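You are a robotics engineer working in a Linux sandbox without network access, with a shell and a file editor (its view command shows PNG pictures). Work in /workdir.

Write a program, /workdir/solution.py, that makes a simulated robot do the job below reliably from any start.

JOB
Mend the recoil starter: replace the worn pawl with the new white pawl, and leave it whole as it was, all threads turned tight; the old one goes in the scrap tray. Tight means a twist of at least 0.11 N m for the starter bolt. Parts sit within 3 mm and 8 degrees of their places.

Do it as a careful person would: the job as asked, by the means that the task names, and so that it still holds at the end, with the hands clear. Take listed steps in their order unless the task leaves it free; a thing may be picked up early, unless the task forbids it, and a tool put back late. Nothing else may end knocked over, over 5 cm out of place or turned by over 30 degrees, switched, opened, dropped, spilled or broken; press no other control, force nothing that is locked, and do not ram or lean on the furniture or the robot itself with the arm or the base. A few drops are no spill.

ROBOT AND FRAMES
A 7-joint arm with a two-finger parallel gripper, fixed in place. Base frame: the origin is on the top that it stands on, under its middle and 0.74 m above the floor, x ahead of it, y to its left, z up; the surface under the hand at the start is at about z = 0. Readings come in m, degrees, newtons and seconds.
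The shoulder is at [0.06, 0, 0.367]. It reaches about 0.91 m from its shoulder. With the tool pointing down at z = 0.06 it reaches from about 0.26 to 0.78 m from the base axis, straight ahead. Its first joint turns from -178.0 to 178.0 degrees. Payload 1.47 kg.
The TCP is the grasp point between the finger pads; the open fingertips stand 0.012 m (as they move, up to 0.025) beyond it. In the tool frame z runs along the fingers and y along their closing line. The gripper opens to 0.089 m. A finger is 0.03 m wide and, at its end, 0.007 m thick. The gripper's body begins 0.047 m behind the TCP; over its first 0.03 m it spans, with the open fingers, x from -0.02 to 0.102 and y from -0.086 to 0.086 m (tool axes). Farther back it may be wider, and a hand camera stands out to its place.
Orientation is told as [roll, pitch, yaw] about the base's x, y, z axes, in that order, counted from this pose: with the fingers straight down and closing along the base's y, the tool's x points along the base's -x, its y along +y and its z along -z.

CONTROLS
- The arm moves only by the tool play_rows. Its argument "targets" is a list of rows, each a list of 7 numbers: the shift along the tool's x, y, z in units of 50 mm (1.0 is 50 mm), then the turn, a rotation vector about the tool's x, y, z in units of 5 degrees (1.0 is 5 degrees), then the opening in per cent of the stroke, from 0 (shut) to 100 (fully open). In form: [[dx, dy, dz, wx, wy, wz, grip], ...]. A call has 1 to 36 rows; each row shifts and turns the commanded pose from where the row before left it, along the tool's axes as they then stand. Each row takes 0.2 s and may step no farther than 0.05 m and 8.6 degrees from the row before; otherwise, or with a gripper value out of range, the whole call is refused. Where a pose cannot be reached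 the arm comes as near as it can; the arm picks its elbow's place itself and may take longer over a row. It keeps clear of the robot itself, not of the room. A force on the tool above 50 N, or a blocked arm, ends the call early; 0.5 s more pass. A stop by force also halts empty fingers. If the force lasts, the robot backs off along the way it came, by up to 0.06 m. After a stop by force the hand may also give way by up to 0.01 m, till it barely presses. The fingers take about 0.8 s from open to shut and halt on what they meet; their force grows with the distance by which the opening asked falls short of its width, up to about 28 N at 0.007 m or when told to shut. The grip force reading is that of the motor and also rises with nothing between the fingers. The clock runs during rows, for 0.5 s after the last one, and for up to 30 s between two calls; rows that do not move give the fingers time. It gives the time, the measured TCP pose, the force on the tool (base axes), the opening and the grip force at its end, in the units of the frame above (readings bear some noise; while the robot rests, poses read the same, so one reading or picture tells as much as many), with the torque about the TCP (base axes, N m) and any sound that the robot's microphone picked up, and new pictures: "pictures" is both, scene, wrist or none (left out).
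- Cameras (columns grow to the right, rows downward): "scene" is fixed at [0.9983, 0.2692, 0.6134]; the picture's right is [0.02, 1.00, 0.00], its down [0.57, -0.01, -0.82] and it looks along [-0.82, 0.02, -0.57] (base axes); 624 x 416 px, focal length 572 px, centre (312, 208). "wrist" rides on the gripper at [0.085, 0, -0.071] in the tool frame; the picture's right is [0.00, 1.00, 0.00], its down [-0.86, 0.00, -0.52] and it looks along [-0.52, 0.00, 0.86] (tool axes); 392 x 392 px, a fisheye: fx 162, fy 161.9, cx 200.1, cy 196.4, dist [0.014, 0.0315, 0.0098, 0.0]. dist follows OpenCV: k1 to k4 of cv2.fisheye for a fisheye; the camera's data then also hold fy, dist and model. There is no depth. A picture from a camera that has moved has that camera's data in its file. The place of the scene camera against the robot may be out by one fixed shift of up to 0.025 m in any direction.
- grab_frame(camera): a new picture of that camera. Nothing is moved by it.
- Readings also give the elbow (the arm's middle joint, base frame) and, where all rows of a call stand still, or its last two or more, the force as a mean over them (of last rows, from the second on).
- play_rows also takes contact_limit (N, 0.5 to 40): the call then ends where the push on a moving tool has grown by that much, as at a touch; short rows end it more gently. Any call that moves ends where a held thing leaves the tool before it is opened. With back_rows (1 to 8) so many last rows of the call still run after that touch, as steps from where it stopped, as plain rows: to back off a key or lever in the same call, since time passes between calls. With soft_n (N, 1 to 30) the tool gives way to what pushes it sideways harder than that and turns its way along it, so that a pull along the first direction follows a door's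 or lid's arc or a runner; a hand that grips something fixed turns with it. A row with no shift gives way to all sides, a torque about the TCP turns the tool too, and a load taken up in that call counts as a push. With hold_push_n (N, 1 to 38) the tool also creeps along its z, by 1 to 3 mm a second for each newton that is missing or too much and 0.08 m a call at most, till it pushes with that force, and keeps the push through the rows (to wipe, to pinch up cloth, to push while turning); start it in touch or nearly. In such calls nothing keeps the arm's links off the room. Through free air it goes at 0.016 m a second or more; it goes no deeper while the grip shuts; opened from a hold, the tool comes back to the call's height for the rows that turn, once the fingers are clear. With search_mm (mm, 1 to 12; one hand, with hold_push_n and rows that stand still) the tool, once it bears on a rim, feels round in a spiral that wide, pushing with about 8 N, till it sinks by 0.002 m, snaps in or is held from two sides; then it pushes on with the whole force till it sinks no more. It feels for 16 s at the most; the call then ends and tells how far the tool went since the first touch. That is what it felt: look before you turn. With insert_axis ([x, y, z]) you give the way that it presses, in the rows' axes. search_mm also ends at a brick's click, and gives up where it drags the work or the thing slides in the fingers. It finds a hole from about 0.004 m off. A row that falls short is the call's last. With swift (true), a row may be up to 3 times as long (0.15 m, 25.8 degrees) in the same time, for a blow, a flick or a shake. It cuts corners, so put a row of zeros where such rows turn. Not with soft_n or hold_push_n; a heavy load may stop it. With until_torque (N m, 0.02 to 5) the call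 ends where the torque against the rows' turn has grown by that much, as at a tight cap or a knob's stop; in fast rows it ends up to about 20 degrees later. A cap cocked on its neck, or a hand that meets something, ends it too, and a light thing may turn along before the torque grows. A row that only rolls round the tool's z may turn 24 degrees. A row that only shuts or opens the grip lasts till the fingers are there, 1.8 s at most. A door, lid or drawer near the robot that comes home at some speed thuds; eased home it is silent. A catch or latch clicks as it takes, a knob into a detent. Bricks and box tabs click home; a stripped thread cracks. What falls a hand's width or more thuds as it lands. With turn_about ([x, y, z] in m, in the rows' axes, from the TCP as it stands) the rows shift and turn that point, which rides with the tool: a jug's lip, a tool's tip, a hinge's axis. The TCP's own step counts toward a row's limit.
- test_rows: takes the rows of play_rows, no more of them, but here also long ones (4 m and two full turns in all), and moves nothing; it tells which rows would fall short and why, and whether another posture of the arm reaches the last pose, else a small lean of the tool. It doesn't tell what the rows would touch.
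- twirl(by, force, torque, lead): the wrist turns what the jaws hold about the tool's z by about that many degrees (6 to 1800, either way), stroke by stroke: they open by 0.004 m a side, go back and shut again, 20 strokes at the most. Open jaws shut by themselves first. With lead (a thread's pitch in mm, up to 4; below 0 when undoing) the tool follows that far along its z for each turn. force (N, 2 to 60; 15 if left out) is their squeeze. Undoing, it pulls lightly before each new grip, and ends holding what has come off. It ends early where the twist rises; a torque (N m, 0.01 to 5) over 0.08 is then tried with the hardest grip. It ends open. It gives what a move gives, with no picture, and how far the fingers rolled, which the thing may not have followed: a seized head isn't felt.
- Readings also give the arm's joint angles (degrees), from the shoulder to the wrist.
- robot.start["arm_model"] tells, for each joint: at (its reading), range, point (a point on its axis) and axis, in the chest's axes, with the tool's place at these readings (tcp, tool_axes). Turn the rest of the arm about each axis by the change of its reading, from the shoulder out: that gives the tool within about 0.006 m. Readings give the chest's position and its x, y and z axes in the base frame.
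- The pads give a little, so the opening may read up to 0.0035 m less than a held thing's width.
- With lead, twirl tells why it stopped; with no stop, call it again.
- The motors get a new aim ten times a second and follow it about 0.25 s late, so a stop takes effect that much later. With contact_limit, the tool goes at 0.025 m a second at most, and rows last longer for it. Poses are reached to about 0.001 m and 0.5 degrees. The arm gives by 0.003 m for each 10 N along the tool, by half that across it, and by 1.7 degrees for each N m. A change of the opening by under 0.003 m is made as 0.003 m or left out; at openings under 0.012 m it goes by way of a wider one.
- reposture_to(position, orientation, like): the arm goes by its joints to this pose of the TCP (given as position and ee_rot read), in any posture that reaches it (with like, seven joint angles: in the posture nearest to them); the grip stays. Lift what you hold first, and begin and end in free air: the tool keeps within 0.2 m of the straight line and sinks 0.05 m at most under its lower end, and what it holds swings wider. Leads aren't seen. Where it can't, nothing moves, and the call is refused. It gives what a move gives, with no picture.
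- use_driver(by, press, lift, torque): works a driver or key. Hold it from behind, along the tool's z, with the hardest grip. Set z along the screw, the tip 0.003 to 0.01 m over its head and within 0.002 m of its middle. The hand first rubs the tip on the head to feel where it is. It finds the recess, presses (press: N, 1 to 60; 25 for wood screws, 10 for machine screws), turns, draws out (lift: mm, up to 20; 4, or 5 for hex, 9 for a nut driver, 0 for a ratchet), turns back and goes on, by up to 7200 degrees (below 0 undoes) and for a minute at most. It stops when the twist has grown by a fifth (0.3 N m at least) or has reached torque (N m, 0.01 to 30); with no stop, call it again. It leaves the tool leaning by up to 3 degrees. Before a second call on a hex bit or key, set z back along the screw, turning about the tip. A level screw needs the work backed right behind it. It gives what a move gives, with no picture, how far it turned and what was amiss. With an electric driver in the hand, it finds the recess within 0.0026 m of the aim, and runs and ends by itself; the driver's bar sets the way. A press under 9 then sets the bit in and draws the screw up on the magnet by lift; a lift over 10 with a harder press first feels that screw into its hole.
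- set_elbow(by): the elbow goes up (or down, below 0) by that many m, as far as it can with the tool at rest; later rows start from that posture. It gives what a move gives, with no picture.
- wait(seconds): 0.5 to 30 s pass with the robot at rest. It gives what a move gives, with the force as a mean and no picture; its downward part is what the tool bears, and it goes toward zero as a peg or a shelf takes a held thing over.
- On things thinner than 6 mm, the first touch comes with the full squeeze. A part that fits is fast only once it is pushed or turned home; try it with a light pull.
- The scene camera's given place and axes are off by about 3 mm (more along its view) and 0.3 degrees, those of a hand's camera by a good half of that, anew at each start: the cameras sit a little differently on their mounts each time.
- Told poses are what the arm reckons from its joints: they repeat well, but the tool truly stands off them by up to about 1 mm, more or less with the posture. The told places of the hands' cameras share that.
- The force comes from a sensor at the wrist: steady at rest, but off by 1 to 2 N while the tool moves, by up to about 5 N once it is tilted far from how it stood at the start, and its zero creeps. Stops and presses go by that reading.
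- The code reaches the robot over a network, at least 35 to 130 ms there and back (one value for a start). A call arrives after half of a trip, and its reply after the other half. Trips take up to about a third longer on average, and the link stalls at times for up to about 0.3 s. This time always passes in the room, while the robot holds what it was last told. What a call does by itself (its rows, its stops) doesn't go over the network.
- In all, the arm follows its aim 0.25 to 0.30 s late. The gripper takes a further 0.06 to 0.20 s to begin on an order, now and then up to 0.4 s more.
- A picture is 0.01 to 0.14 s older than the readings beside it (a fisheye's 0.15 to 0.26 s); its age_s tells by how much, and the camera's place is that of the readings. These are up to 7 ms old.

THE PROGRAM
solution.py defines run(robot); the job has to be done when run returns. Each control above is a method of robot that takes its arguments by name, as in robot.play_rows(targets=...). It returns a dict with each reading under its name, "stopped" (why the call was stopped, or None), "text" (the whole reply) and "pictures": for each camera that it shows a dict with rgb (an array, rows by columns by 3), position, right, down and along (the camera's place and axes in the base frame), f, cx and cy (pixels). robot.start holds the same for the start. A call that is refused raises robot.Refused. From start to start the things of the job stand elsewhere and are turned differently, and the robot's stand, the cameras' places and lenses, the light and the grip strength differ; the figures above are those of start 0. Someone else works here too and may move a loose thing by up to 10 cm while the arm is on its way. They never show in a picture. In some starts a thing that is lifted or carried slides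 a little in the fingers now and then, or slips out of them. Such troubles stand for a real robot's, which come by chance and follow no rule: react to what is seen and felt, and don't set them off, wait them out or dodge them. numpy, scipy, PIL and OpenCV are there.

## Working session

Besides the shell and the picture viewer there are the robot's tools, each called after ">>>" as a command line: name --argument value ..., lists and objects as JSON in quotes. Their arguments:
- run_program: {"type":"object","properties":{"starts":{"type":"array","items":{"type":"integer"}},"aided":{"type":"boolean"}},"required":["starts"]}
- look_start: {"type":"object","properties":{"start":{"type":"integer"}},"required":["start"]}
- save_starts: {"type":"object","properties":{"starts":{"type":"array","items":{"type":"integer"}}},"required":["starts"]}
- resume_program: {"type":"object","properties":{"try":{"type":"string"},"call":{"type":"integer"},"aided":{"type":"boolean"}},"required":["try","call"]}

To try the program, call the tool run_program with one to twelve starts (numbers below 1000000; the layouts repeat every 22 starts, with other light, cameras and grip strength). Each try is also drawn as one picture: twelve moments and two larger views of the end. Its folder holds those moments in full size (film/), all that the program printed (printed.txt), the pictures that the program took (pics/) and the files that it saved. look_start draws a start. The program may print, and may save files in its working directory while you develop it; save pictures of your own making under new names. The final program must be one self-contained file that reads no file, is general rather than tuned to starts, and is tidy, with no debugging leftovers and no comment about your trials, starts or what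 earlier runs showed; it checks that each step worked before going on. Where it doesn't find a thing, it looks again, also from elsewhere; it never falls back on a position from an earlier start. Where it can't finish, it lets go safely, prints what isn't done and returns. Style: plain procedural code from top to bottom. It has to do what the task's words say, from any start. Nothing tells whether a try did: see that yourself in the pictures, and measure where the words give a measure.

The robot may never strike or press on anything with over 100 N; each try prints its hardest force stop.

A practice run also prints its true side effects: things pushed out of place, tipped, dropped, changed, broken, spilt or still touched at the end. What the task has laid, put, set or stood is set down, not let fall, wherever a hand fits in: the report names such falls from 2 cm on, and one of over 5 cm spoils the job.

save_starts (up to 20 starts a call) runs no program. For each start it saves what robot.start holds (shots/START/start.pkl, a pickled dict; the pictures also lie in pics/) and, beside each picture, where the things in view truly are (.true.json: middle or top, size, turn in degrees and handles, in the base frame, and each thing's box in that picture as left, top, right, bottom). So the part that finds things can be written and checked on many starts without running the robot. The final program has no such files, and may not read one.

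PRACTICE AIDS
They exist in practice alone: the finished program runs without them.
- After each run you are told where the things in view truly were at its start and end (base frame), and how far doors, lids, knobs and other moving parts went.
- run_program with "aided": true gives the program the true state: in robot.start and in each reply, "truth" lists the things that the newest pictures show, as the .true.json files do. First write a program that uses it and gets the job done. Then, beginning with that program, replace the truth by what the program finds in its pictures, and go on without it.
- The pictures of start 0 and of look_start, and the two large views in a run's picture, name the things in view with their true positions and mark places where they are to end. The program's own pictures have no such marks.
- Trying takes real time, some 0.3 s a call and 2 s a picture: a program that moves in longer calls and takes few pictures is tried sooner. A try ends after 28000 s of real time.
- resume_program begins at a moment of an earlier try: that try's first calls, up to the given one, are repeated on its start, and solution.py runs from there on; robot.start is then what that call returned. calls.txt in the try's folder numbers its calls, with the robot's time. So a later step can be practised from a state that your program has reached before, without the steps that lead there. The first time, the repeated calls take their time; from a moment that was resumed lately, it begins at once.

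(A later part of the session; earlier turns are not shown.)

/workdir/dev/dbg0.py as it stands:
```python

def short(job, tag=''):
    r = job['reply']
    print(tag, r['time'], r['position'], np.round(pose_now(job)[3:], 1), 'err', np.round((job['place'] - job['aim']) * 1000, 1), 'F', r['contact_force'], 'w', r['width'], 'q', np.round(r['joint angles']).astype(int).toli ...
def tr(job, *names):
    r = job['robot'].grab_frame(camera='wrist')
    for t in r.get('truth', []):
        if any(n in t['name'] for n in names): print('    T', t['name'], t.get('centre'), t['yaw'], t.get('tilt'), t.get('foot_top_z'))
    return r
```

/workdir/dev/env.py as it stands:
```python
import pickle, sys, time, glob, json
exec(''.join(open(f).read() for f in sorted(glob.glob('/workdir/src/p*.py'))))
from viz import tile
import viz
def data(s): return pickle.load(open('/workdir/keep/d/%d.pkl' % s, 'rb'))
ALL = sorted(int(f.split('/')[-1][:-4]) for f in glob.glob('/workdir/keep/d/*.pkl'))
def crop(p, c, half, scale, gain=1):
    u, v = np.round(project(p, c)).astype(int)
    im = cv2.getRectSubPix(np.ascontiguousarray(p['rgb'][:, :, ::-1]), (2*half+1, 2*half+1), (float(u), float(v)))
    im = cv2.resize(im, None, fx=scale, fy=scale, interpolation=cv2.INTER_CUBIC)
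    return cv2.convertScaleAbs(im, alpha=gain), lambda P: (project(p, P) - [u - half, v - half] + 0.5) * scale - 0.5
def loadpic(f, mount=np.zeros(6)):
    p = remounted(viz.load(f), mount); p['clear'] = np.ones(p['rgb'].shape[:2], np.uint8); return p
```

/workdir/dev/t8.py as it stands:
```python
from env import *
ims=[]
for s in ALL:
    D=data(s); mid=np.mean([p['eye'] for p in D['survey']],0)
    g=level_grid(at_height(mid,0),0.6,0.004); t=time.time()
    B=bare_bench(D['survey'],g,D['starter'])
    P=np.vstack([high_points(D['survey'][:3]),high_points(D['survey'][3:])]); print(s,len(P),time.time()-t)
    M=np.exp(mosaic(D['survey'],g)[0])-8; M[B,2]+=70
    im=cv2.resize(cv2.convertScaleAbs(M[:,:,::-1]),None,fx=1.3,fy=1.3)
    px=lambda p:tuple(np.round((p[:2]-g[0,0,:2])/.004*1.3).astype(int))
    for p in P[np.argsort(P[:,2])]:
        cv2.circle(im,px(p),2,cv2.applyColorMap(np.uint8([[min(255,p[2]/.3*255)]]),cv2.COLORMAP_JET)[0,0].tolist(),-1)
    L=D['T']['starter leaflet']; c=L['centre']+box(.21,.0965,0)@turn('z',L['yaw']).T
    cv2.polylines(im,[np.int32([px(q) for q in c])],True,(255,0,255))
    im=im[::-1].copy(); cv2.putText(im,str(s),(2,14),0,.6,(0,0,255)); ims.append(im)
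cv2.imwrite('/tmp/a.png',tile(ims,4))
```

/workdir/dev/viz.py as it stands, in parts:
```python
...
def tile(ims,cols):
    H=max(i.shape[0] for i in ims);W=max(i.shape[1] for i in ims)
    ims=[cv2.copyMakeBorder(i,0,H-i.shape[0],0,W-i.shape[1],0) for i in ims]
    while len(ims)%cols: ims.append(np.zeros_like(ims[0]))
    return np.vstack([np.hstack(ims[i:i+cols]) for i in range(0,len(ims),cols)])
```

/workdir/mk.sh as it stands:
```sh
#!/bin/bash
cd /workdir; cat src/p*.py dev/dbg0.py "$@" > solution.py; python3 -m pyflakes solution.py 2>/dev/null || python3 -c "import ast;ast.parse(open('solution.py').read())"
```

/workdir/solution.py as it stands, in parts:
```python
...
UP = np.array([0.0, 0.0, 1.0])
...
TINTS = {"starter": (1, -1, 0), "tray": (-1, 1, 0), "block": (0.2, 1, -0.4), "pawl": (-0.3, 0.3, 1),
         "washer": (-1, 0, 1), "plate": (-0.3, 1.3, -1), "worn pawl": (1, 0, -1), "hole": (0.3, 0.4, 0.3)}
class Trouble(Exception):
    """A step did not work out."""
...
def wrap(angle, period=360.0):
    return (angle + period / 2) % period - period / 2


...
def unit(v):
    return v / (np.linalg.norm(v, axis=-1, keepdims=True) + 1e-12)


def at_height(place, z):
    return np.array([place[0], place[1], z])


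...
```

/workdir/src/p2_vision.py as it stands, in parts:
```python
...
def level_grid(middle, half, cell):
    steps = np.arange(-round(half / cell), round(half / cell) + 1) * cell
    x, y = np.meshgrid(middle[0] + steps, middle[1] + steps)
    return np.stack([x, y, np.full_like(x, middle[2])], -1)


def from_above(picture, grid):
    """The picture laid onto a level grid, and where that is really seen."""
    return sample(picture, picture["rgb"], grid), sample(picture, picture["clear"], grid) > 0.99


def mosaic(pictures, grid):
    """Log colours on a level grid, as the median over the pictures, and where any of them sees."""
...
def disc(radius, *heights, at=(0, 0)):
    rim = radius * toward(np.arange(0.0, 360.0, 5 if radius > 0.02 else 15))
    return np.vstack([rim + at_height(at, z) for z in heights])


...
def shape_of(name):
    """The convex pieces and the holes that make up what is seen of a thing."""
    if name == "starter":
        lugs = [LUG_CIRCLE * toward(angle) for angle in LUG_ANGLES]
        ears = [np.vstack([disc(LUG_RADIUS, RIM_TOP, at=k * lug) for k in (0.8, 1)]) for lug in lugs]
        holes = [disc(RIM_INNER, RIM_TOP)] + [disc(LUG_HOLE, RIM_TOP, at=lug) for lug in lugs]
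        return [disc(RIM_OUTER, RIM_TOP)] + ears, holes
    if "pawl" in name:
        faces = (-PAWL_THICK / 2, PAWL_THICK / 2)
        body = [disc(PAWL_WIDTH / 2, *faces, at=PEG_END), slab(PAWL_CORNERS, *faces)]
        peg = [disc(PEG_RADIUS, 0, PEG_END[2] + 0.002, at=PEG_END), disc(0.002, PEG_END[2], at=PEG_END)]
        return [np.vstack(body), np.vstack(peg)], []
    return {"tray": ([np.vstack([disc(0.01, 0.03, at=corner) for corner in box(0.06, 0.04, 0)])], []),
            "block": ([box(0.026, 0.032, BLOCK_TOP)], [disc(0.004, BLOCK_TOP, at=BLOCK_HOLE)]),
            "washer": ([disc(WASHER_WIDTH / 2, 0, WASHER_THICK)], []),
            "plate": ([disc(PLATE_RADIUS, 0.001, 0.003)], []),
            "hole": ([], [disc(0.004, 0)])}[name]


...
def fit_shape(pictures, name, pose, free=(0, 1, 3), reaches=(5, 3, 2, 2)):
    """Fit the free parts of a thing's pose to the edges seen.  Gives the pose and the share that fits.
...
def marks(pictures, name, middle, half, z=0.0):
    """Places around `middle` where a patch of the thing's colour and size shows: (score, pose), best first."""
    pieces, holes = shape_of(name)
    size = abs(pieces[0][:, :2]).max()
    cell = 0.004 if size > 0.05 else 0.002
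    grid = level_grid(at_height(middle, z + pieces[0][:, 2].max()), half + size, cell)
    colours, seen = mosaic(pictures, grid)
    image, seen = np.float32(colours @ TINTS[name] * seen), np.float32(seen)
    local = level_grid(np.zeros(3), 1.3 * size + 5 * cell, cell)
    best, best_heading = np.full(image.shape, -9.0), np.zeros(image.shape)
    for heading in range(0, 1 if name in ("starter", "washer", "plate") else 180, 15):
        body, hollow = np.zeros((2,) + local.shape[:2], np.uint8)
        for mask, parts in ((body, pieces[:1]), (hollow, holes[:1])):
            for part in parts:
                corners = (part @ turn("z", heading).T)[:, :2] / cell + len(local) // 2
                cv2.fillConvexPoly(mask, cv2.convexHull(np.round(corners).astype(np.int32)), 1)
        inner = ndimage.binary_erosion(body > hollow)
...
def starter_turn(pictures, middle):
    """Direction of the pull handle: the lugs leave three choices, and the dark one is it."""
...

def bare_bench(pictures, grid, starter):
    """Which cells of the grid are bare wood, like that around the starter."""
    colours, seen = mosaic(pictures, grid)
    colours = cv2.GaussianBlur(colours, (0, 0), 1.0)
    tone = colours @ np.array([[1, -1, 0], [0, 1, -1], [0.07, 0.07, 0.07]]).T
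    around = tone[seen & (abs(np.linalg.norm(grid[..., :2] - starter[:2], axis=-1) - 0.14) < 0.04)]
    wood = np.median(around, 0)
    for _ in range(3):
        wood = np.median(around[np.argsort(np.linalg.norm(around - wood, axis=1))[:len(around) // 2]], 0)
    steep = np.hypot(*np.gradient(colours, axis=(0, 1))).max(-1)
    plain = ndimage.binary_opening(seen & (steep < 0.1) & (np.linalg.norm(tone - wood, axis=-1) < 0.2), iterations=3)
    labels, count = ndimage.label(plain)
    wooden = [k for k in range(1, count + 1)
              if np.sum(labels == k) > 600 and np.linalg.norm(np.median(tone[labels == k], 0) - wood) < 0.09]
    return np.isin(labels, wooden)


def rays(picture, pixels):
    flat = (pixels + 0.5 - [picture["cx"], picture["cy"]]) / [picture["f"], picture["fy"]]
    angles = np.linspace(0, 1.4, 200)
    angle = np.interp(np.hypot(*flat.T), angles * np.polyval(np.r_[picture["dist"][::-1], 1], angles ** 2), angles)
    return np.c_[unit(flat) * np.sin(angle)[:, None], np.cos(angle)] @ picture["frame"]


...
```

```bash
cd /workdir
python3 - <<'E'
s=open('/workdir/src/p2_vision.py').read()
s=s.replace('''    image, seen = np.float32(colours @ TINTS[name] * seen), np.float32(seen)
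''','''    if not seen.any():
        return []
    image = colours @ TINTS[name]
    image, seen = np.float32(np.maximum(image, np.percentile(image[seen], 25)) * seen), np.float32(seen)
''')
a=s.index('    around = tone[seen'); b=s.index('def rays')
s=s[:a]+'''    ring = seen & (abs(np.linalg.norm(grid[..., :2] - starter[:2], axis=-1) - 0.14) < 0.04)
    wood = np.median(tone[ring], 0)
    for _ in range(3):
        wood = np.median(tone[ring][np.argsort(np.linalg.norm(tone[ring] - wood, axis=1))[:ring.sum() // 2]], 0)
    steep = np.hypot(*np.gradient(colours, axis=(0, 1))).max(-1)
    plain = seen & (steep < 0.075) & (np.linalg.norm(tone - wood, axis=-1) < 0.2)
    labels = ndimage.label(ndimage.binary_opening(plain, iterations=3))[0]
    grain = ndimage.gaussian_filter(abs(ndimage.laplace(colours.mean(-1))), 1)
    patches = [labels == k for k in np.argsort(-np.bincount(labels[ring])) if k and (labels[ring] == k).any()]
    if not patches:
        raise Trouble("no bare bench is seen")
    return sum(patch for patch in patches if np.median(grain[patch]) > 0.7 * np.median(grain[patches[0]])
               and np.linalg.norm(np.median(tone[patch], 0) - np.median(tone[patches[0]], 0)) < 0.06) > 0


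'''+s[b:]
s+='''

def leaning_board(points, grid, bare):
    """The leaflet, filled in from the points on its face: its points, and the level plane of its foot."""
    picks = points[np.random.default_rng(0).integers(len(points), size=(400, 3))]
    normals = unit(np.cross(picks[:, 1] - picks[:, 0], picks[:, 2] - picks[:, 0]))
    on = abs(np.einsum("knj,kj->kn", points - picks[:, :1], normals)) < 0.006
    face = points[on[np.argmax(on.sum(1) * (abs(abs(normals[:, 2]) - 0.55) < 0.25))]]
    normal = np.linalg.svd(face - face.mean(0), full_matrices=False)[2][2]
    back = -unit(at_height(normal, 0)) * np.sign(normal[2])
    across, run = np.cross(UP, back), abs(normal[2]) / np.hypot(*normal[:2])
    foot = face.mean(0) - face[:, 2].mean() * (UP + run * back)
    steps = np.arange(-0.45, 0.451, 0.01)
    covered = ndimage.label(on_grid(grid, bare, foot + 0.012 * back + steps[:, None] * across) == 0)[0]
    steps = steps[covered == covered[len(steps) // 2]]
    board = [foot + step * across + z * (UP + run * back) for step in steps for z in np.arange(0, 0.28, 0.025)]
    return np.array(board), np.r_[back, -back @ foot]


def on_grid(grid, values, places):
    cells = (np.asarray(places)[..., :2] - grid[0, 0, :2]) / (grid[0, 1, 0] - grid[0, 0, 0])
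    return ndimage.map_coordinates(np.float32(values), [cells[..., 1], cells[..., 0]], order=0)


def guesses(pictures, name, pose):
    """The poses that a mark may stand for."""
    if name == "starter":
        return [np.r_[pose[:3], starter_turn(pictures, pose), 0]]
    if "pawl" in name:
        return [pose + [0, 0, 0, flip, roll] for flip in (0, 180) for roll in (90, 180, 270)]
    return [pose + [0, 0, 0, flip, 0] for flip in range(0, 360 if name == "block" else 1, 90)]


def best_fit(pictures, name, found):
    """The pose that fits best among those that the marks stand for, and its share."""
    free = (0, 1) if name in ("washer", "plate") else (0, 1, 3)
    fits = [fit_shape(pictures, name, guess, free) for _, pose in found for guess in guesses(pictures, name, pose)]
    return max(fits, key=lambda fit: fit[1], default=(None, 0.0))
'''
s=s.replace('''np.vstack([disc(0.01, 0.03, at=corner)''','''np.vstack([disc(0.01, 0.004, 0.03, at=corner)''')
open('/workdir/src/p2_vision.py','w').write(s)
E
cat > dev/t7.py <<'E'
from env import *
N={'starter':'guide plate','tray':'scrap tray','block':'pawl block','pawl':'white pawl'}
for name in N:
  for s in ALL:
    D=data(s); T=D['T'][N[name]]; c=np.array(T['centre'])
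    mid=np.mean([p['eye'] for p in D['survey']],0); o=[]
    close={'starter':D['cal'],'tray':D['pawl block'],'block':D['pawl block'],'pawl':D['white pawl']}[name]
    for ps,m,h in [(D['survey'],mid,.5)]+[([p],c,.14) for p in close[:3]]:
        t=time.time(); M=marks(ps,name,m,h,.0057*(name=='pawl'))[:5]
        F=[best_fit(ps,name,[m]) for m in M]
        good=[(i,M[i][0],f[1],wrap(f[0][3]-T['yaw'],180)) for i,f in enumerate(F) if np.linalg.norm(f[0][:2]-c[:2])<.008]
        bad=sorted([(f[1],M[i][0]) for i,f in enumerate(F) if i not in [g[0] for g in good]])
        o.append('#%2d %.2f q%.2f %4.0f (q%.2f %.2f)'%(*(good[0] if good else (-1,0,0,0)),*(bad[-1] if bad else (0,0))))
    print(name,str(s).rjust(2),' | '.join(o))
E
python3 dev/t7.py; sed -i 's/^    M=np.exp/    Bd,pl=leaning_board(P,g,B); P=Bd\n    M=np.exp/' dev/t8.py; python3 dev/t8.py >/dev/null
```

```text
starter  0 # 0 0.71 q0.70    0 (q0.00 0.00) | # 0 0.96 q0.90    0 (q0.00 0.00) | # 0 0.98 q0.94    0 (q0.00 0.00) | # 0 0.94 q0.94    0 (q0.00 0.00)
starter  1 # 0 0.82 q0.65   -0 (q0.00 0.00) | # 0 0.89 q0.83   -0 (q0.13 0.14) | # 0 0.92 q0.89    0 (q0.00 0.00) | # 0 0.92 q0.81   -0 (q0.00 0.00)
starter  2 # 0 0.70 q0.67   -0 (q0.00 0.00) | # 0 0.93 q0.81   -0 (q0.14 0.10) | # 0 0.92 q0.84   -0 (q0.00 0.00) | # 0 0.92 q0.84   -0 (q0.15 0.12)
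starter  3 # 0 0.83 q0.73   -0 (q0.00 0.00) | # 0 0.92 q0.92   -0 (q0.00 0.00) | # 0 0.95 q0.92   -0 (q0.00 0.00) | # 0 0.93 q0.92   -0 (q0.00 0.00)
starter  6 # 0 0.77 q0.71   -0 (q0.00 0.00) | # 0 0.88 q0.89   -0 (q0.00 0.00) | # 0 0.91 q0.93   -0 (q0.00 0.00) | # 0 0.94 q0.90   -0 (q0.00 0.00)
starter  9 # 0 0.78 q0.69    1 (q0.00 0.00) | # 0 0.94 q0.91    1 (q0.00 0.00) | # 0 0.93 q0.94    1 (q0.00 0.00) | # 0 0.89 q0.93    1 (q0.00 0.00)
starter 10 # 0 0.77 q0.70   -0 (q0.00 0.00) | # 0 0.98 q0.91   -0 (q0.00 0.00) | # 0 0.92 q0.91   -0 (q0.00 0.00) | # 0 0.88 q0.93   -0 (q0.00 0.00)
starter 15 # 0 0.70 q0.71   -0 (q0.00 0.00) | # 0 0.92 q0.91   -0 (q0.00 0.00) | # 0 1.00 q0.94   -0 (q0.00 0.00) | # 0 0.93 q0.93   -0 (q0.00 0.00)
starter 17 # 0 0.76 q0.74    1 (q0.00 0.00) | # 0 0.96 q0.95    1 (q0.00 0.00) | # 0 0.94 q0.96    1 (q0.00 0.00) | # 0 0.91 q0.96    1 (q0.00 0.00)
starter 18 # 0 0.79 q0.73   -0 (q0.00 0.00) | # 0 0.97 q0.94   -0 (q0.00 0.00) | # 0 0.93 q0.95   -0 (q0.00 0.00) | # 0 0.95 q0.96   -0 (q0.00 0.00)
starter 19 # 0 0.77 q0.72    0 (q0.11 0.14) | # 0 0.96 q0.96   -0 (q0.14 0.20) | # 0 0.97 q0.97    0 (q0.00 0.00) | # 0 0.86 q0.95    0 (q0.22 0.14)
tray  0 # 0 0.37 q0.85   -0 (q0.25 0.11) | # 0 0.54 q0.57   -1 (q0.00 0.00) | #-1 0.00 q0.00    0 (q0.24 0.37) | #-1 0.00 q0.00    0 (q0.00 0.00)
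tray  1 # 0 0.45 q0.69    0 (q0.19 0.10) | #-1 0.00 q0.00    0 (q0.00 0.00) | # 0 0.57 q0.41    1 (q0.00 0.00) | # 0 0.55 q0.46   -1 (q0.00 0.00)
tray  2 # 0 0.36 q0.80    0 (q0.00 0.00) | # 0 0.57 q0.62    1 (q0.00 0.00) | #-1 0.00 q0.00    0 (q0.27 0.39) | #-1 0.00 q0.00    0 (q0.00 0.00)
tray  3 # 0 0.48 q0.69   -0 (q0.18 0.10) | #-1 0.00 q0.00    0 (q0.00 0.10) | #-1 0.00 q0.00    0 (q0.12 0.33) | #-1 0.00 q0.00    0 (q0.11 0.34)
tray  6 # 0 0.37 q0.80   -1 (q0.00 0.00) | # 0 0.54 q0.58   -0 (q0.00 0.00) | #-1 0.00 q0.00    0 (q0.18 0.38) | #-1 0.00 q0.00    0 (q0.00 0.00)
tray  9 # 0 0.41 q0.87    0 (q0.00 0.00) | # 0 0.55 q0.61   -0 (q0.00 0.00) | # 0 0.57 q0.60    1 (q0.00 0.00) | # 0 0.57 q0.64    1 (q0.00 0.00)
tray 10 # 0 0.46 q0.89   -0 (q0.00 0.00) | #-1 0.00 q0.00    0 (q0.00 0.23) | #-1 0.00 q0.00    0 (q0.19 0.19) | # 0 0.33 q0.48   -1 (q0.00 0.00)
tray 15 # 0 0.36 q0.88    0 (q0.00 0.00) | # 0 0.32 q0.53    2 (q0.00 0.00) | #-1 0.00 q0.00    0 (q0.00 0.00) | #-1 0.00 q0.00    0 (q0.00 0.00)
tray 17 # 0 0.34 q0.88    0 (q0.00 0.00) | # 0 0.53 q0.74    0 (q0.00 0.00) | # 0 0.53 q0.43    0 (q0.00 0.00) | # 0 0.51 q0.53    1 (q0.00 0.00)
tray 18 # 0 0.39 q0.87    0 (q0.00 0.00) | # 0 0.56 q0.52    0 (q0.00 0.00) | #-1 0.00 q0.00    0 (q0.26 0.43) | #-1 0.00 q0.00    0 (q0.00 0.00)
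tray 19 # 0 0.35 q0.91   -0 (q0.30 0.19) | # 0 0.57 q0.60   -0 (q0.00 0.00) | #-1 0.00 q0.00    0 (q0.31 0.45) | #-1 0.00 q0.00    0 (q0.00 0.00)
block  0 # 1 0.31 q0.92   -1 (q0.35 0.25) | # 0 0.35 q0.92   -0 (q0.37 0.11) | # 1 0.30 q0.89   -0 (q0.48 0.43) | # 0 0.35 q0.90   -0 (q0.44 0.16)
block  1 # 1 0.35 q0.90    1 (q0.30 0.40) | # 1 0.34 q0.94    1 (q0.33 0.13) | # 0 0.39 q0.95    0 (q0.65 0.31) | # 1 0.38 q0.94    1 (q0.44 0.40)
block  2 # 1 0.33 q0.90    0 (q0.28 0.37) | # 0 0.37 q0.92    0 (q0.36 0.15) | # 0 0.32 q0.93    0 (q0.33 0.11) | # 0 0.33 q0.93    0 (q0.42 0.22)
block  3 # 1 0.35 q0.91   -0 (q0.40 0.45) | # 0 0.35 q0.94   -0 (q0.33 0.27) | # 0 0.41 q0.93   -0 (q0.46 0.29) | # 0 0.42 q0.94   -0 (q0.39 0.18)
block  6 # 0 0.33 q0.90   -0 (q0.38 0.25) | # 0 0.35 q0.93   -0 (q0.54 0.11) | # 0 0.31 q0.91   -0 (q0.00 0.00) | # 0 0.37 q0.93   -0 (q0.00 0.00)
block  9 # 1 0.34 q0.92    0 (q0.24 0.37) | # 0 0.38 q0.97   -0 (q0.77 0.30) | # 0 0.34 q0.96   -0 (q0.48 0.11) | # 0 0.36 q0.96   -0 (q0.44 0.18)
block 10 # 1 0.36 q0.93   -0 (q0.34 0.46) | # 0 0.38 q0.96    0 (q0.00 0.00) | # 0 0.35 q0.96    0 (q0.45 0.16) | # 0 0.36 q0.96   -0 (q0.38 0.21)
block 15 # 2 0.30 q0.89   -0 (q0.40 0.23) | # 0 0.36 q0.93    0 (q0.53 0.11) | # 0 0.29 q0.92    0 (q0.00 0.00) | # 0 0.32 q0.91    0 (q0.00 0.00)
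block 17 # 2 0.35 q0.93    0 (q0.40 0.45) | # 0 0.39 q0.98    0 (q0.62 0.27) | # 0 0.34 q0.96    0 (q0.33 0.20) | # 0 0.37 q0.94    0 (q0.48 0.16)
block 18 # 1 0.34 q0.93    0 (q0.40 0.37) | # 0 0.35 q0.91    0 (q0.35 0.18) | # 0 0.31 q0.88    0 (q0.29 0.19) | # 0 0.35 q0.89    0 (q0.42 0.27)
block 19 # 0 0.33 q0.89   -0 (q0.31 0.26) | # 0 0.32 q0.91   -0 (q0.43 0.10) | # 1 0.27 q0.92   -0 (q0.48 0.44) | # 0 0.31 q0.94   -0 (q0.34 0.11)
pawl  0 # 0 0.84 q0.86    1 (q0.58 0.68) | # 1 0.85 q0.91   -0 (q0.45 0.86) | # 0 0.85 q0.71    1 (q0.51 0.71) | # 0 0.86 q0.93    2 (q0.48 0.71)
pawl  1 # 0 0.77 q0.78    2 (q0.67 0.37) | # 0 0.86 q0.93    2 (q0.39 0.37) | # 0 0.84 q0.81    1 (q0.52 0.37) | # 0 0.88 q0.90    2 (q0.69 0.54)
pawl  2 # 0 0.67 q0.66   -0 (q0.78 0.40) | # 0 0.80 q0.79    0 (q0.63 0.45) | # 0 0.66 q0.91    1 (q0.69 0.53) | # 0 0.79 q0.81    2 (q0.42 0.10)
pawl  3 # 0 0.73 q0.70    1 (q0.69 0.47) | # 0 0.75 q0.91    1 (q0.88 0.55) | # 0 0.87 q0.88    1 (q0.41 0.56) | # 0 0.79 q0.96    1 (q0.55 0.59)
pawl  6 # 0 0.72 q0.76    0 (q0.71 0.57) | # 0 0.75 q0.83    1 (q0.59 0.42) | # 0 0.79 q0.77   -0 (q0.81 0.14) | # 0 0.76 q0.76    1 (q0.42 0.17)
pawl  9 #-1 0.00 q0.00    0 (q0.80 0.46) | # 0 0.71 q0.91    1 (q0.54 0.19) | # 0 0.71 q0.77    0 (q0.45 0.11) | # 0 0.70 q0.87    2 (q0.54 0.33)
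pawl 10 #-1 0.00 q0.00    0 (q0.58 0.58) | # 0 0.78 q0.95    2 (q0.60 0.13)
pawl 15 # 2 0.67 q0.84   88 (q0.62 0.69) | # 0 0.81 q0.79   90 (q0.44 0.14) | # 0 0.65 q0.87   90 (q0.37 0.13) | # 0 0.76 q0.84   90 (q0.45 0.11)
pawl 17 # 0 0.72 q0.65    9 (q0.67 0.49) | # 0 0.85 q0.93    2 (q0.48 0.15) | # 0 0.74 q0.97    1 (q0.57 0.15) | # 0 0.78 q0.73   -0 (q0.33 0.11)
pawl 18 # 2 0.57 q0.73    1 (q0.57 0.64) | # 0 0.59 q0.87    1 (q0.46 0.30) | # 0 0.64 q0.93    1 (q0.48 0.16) | # 0 0.65 q0.55   -7 (q0.50 0.27)
pawl 19 # 0 0.76 q0.59  -14 (q0.58 0.56) | # 0 0.67 q0.92   -0 (q0.58 0.12) | # 0 0.69 q0.72    0 (q0.44 0.34) | # 0 0.70 q0.88   -0 (q0.38 0.12)
```

View /tmp/a.png

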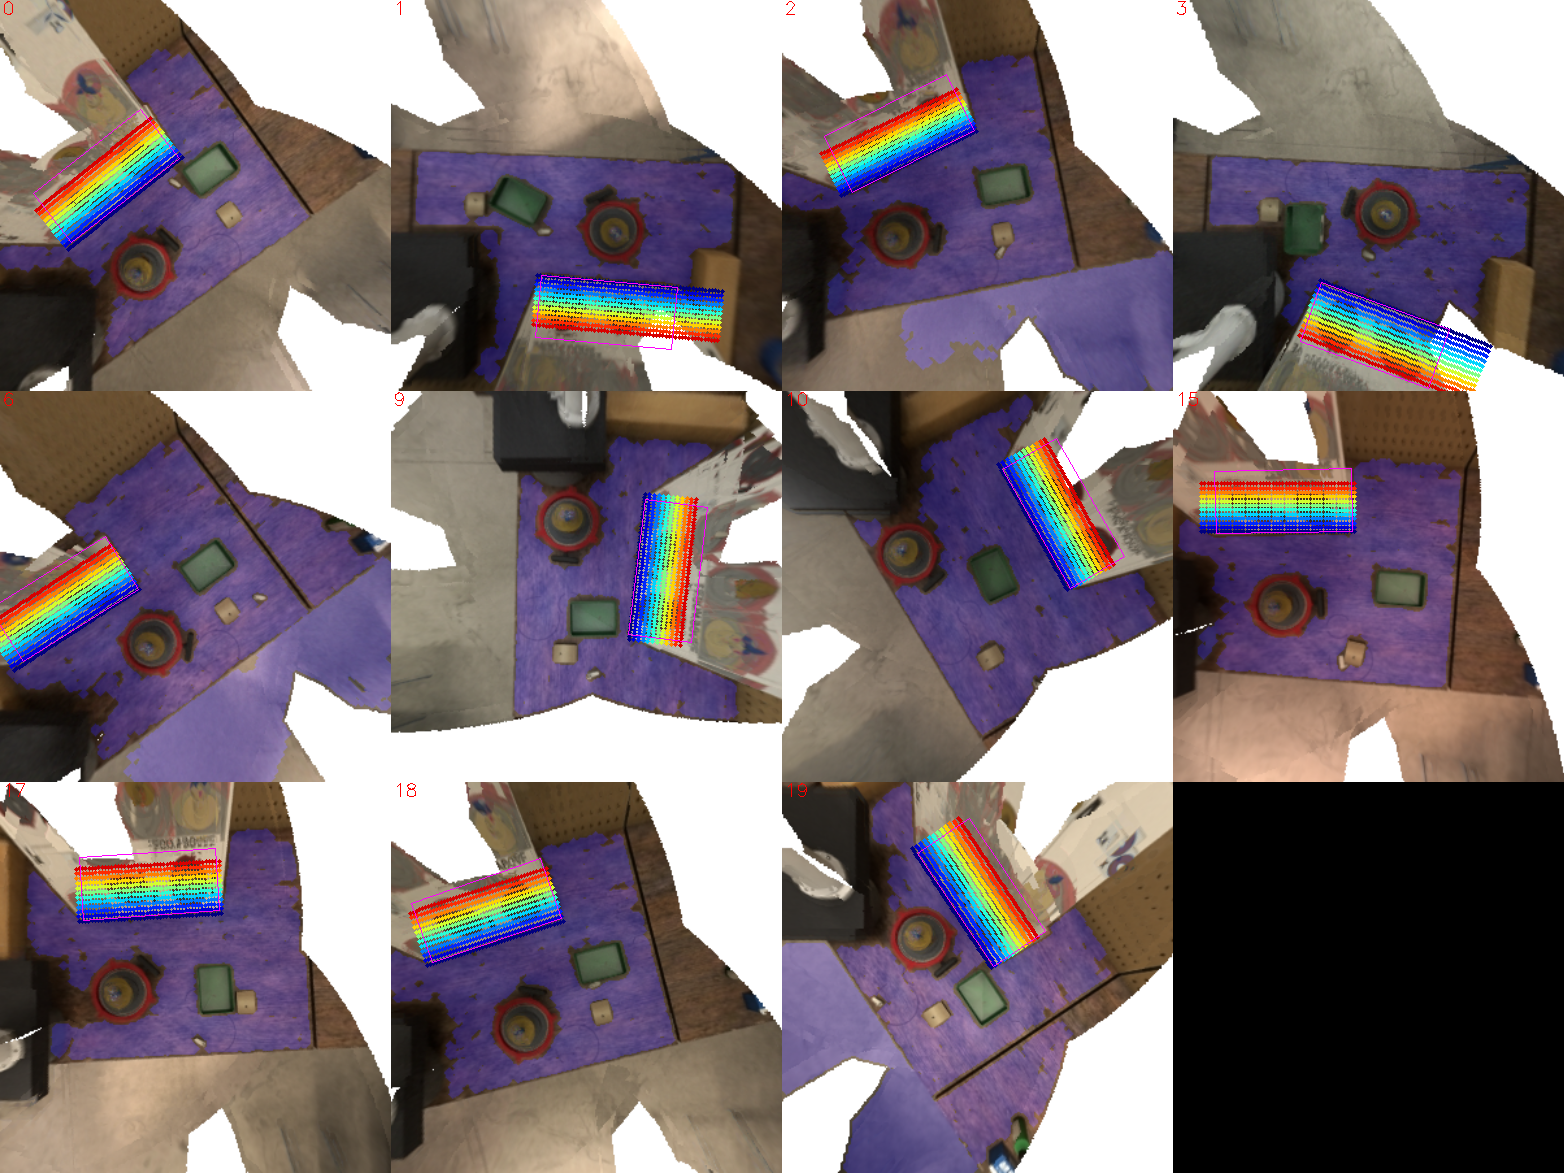

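```bash
cd /workdir && python3 - <<'E'
s=open('/workdir/src/p2_vision.py').read()
a=s.index('def bare_bench'); b=s.index('def rays')
s=s[:a]+'''def bare_bench(pictures, grid, starter):
    """Which cells of the grid are bare wood: coloured like that by the starter, its grain alike in all pictures."""
    grains, count = [], 0
    for picture in pictures:
        rgb, seen = from_above(picture, grid)
        light = np.log(rgb.sum(-1) + 20)
        seen = ndimage.binary_erosion(seen, iterations=3)
        grains.append(seen * np.clip(light - cv2.medianBlur(light, 5), -0.02, 0.02))
        count = count + seen
    power = np.sum(np.square(grains), 0)
    alike = (ndimage.gaussian_filter(np.sum(grains, 0) ** 2 - power, 3)
             / (ndimage.gaussian_filter(power * (count - 1), 3) + 1e-9))
    colours = cv2.GaussianBlur(mosaic(pictures, grid)[0], (0, 0), 1.0)
    plain = (alike > 0.22) & (count > 1) & (np.hypot(*np.gradient(colours, axis=(0, 1))).max(-1) < 0.085)
    tone = colours @ np.array([[1, -1, 0], [0, 1, -1], [0.07, 0.07, 0.07]]).T
    near = plain & (abs(np.linalg.norm(grid[..., :2] - starter[:2], axis=-1) - 0.14) < 0.04)
    plain &= np.linalg.norm(tone - np.median(tone[near], 0), axis=-1) < 0.2
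    labels = ndimage.label(ndimage.binary_opening(plain, iterations=3))[0]
    global ALIKE; ALIKE = alike
    return (np.bincount(labels[near], minlength=labels.max() + 1) > 0.1 * near.sum())[labels] & (labels > 0)


'''+s[b:]
open('/workdir/src/p2_vision.py','w').write(s)
E
cat > dev/t8.py <<'E'
from env import *
import env
ims=[]
for s in ALL:
    D=data(s); mid=np.mean([p['eye'] for p in D['survey']],0)
    g=level_grid(at_height(mid,0),0.6,0.004); t=time.time()
    B=bare_bench(D['survey'],g,D['starter'])
    M=np.exp(mosaic(D['survey'],g)[0])-8; M[B,2]+=70
    im=cv2.convertScaleAbs(M[::-1,:,::-1]); cv2.putText(im,str(s),(2,14),0,.6,(0,0,255)); ims.append(im)
    ims.append(cv2.applyColorMap(np.uint8(np.clip(env.ALIKE[::-1],0,1)*255),cv2.COLORMAP_JET))
cv2.imwrite('/tmp/a.png',tile(ims,6))
E
python3 dev/t8.py
```

```text
(no output)
```

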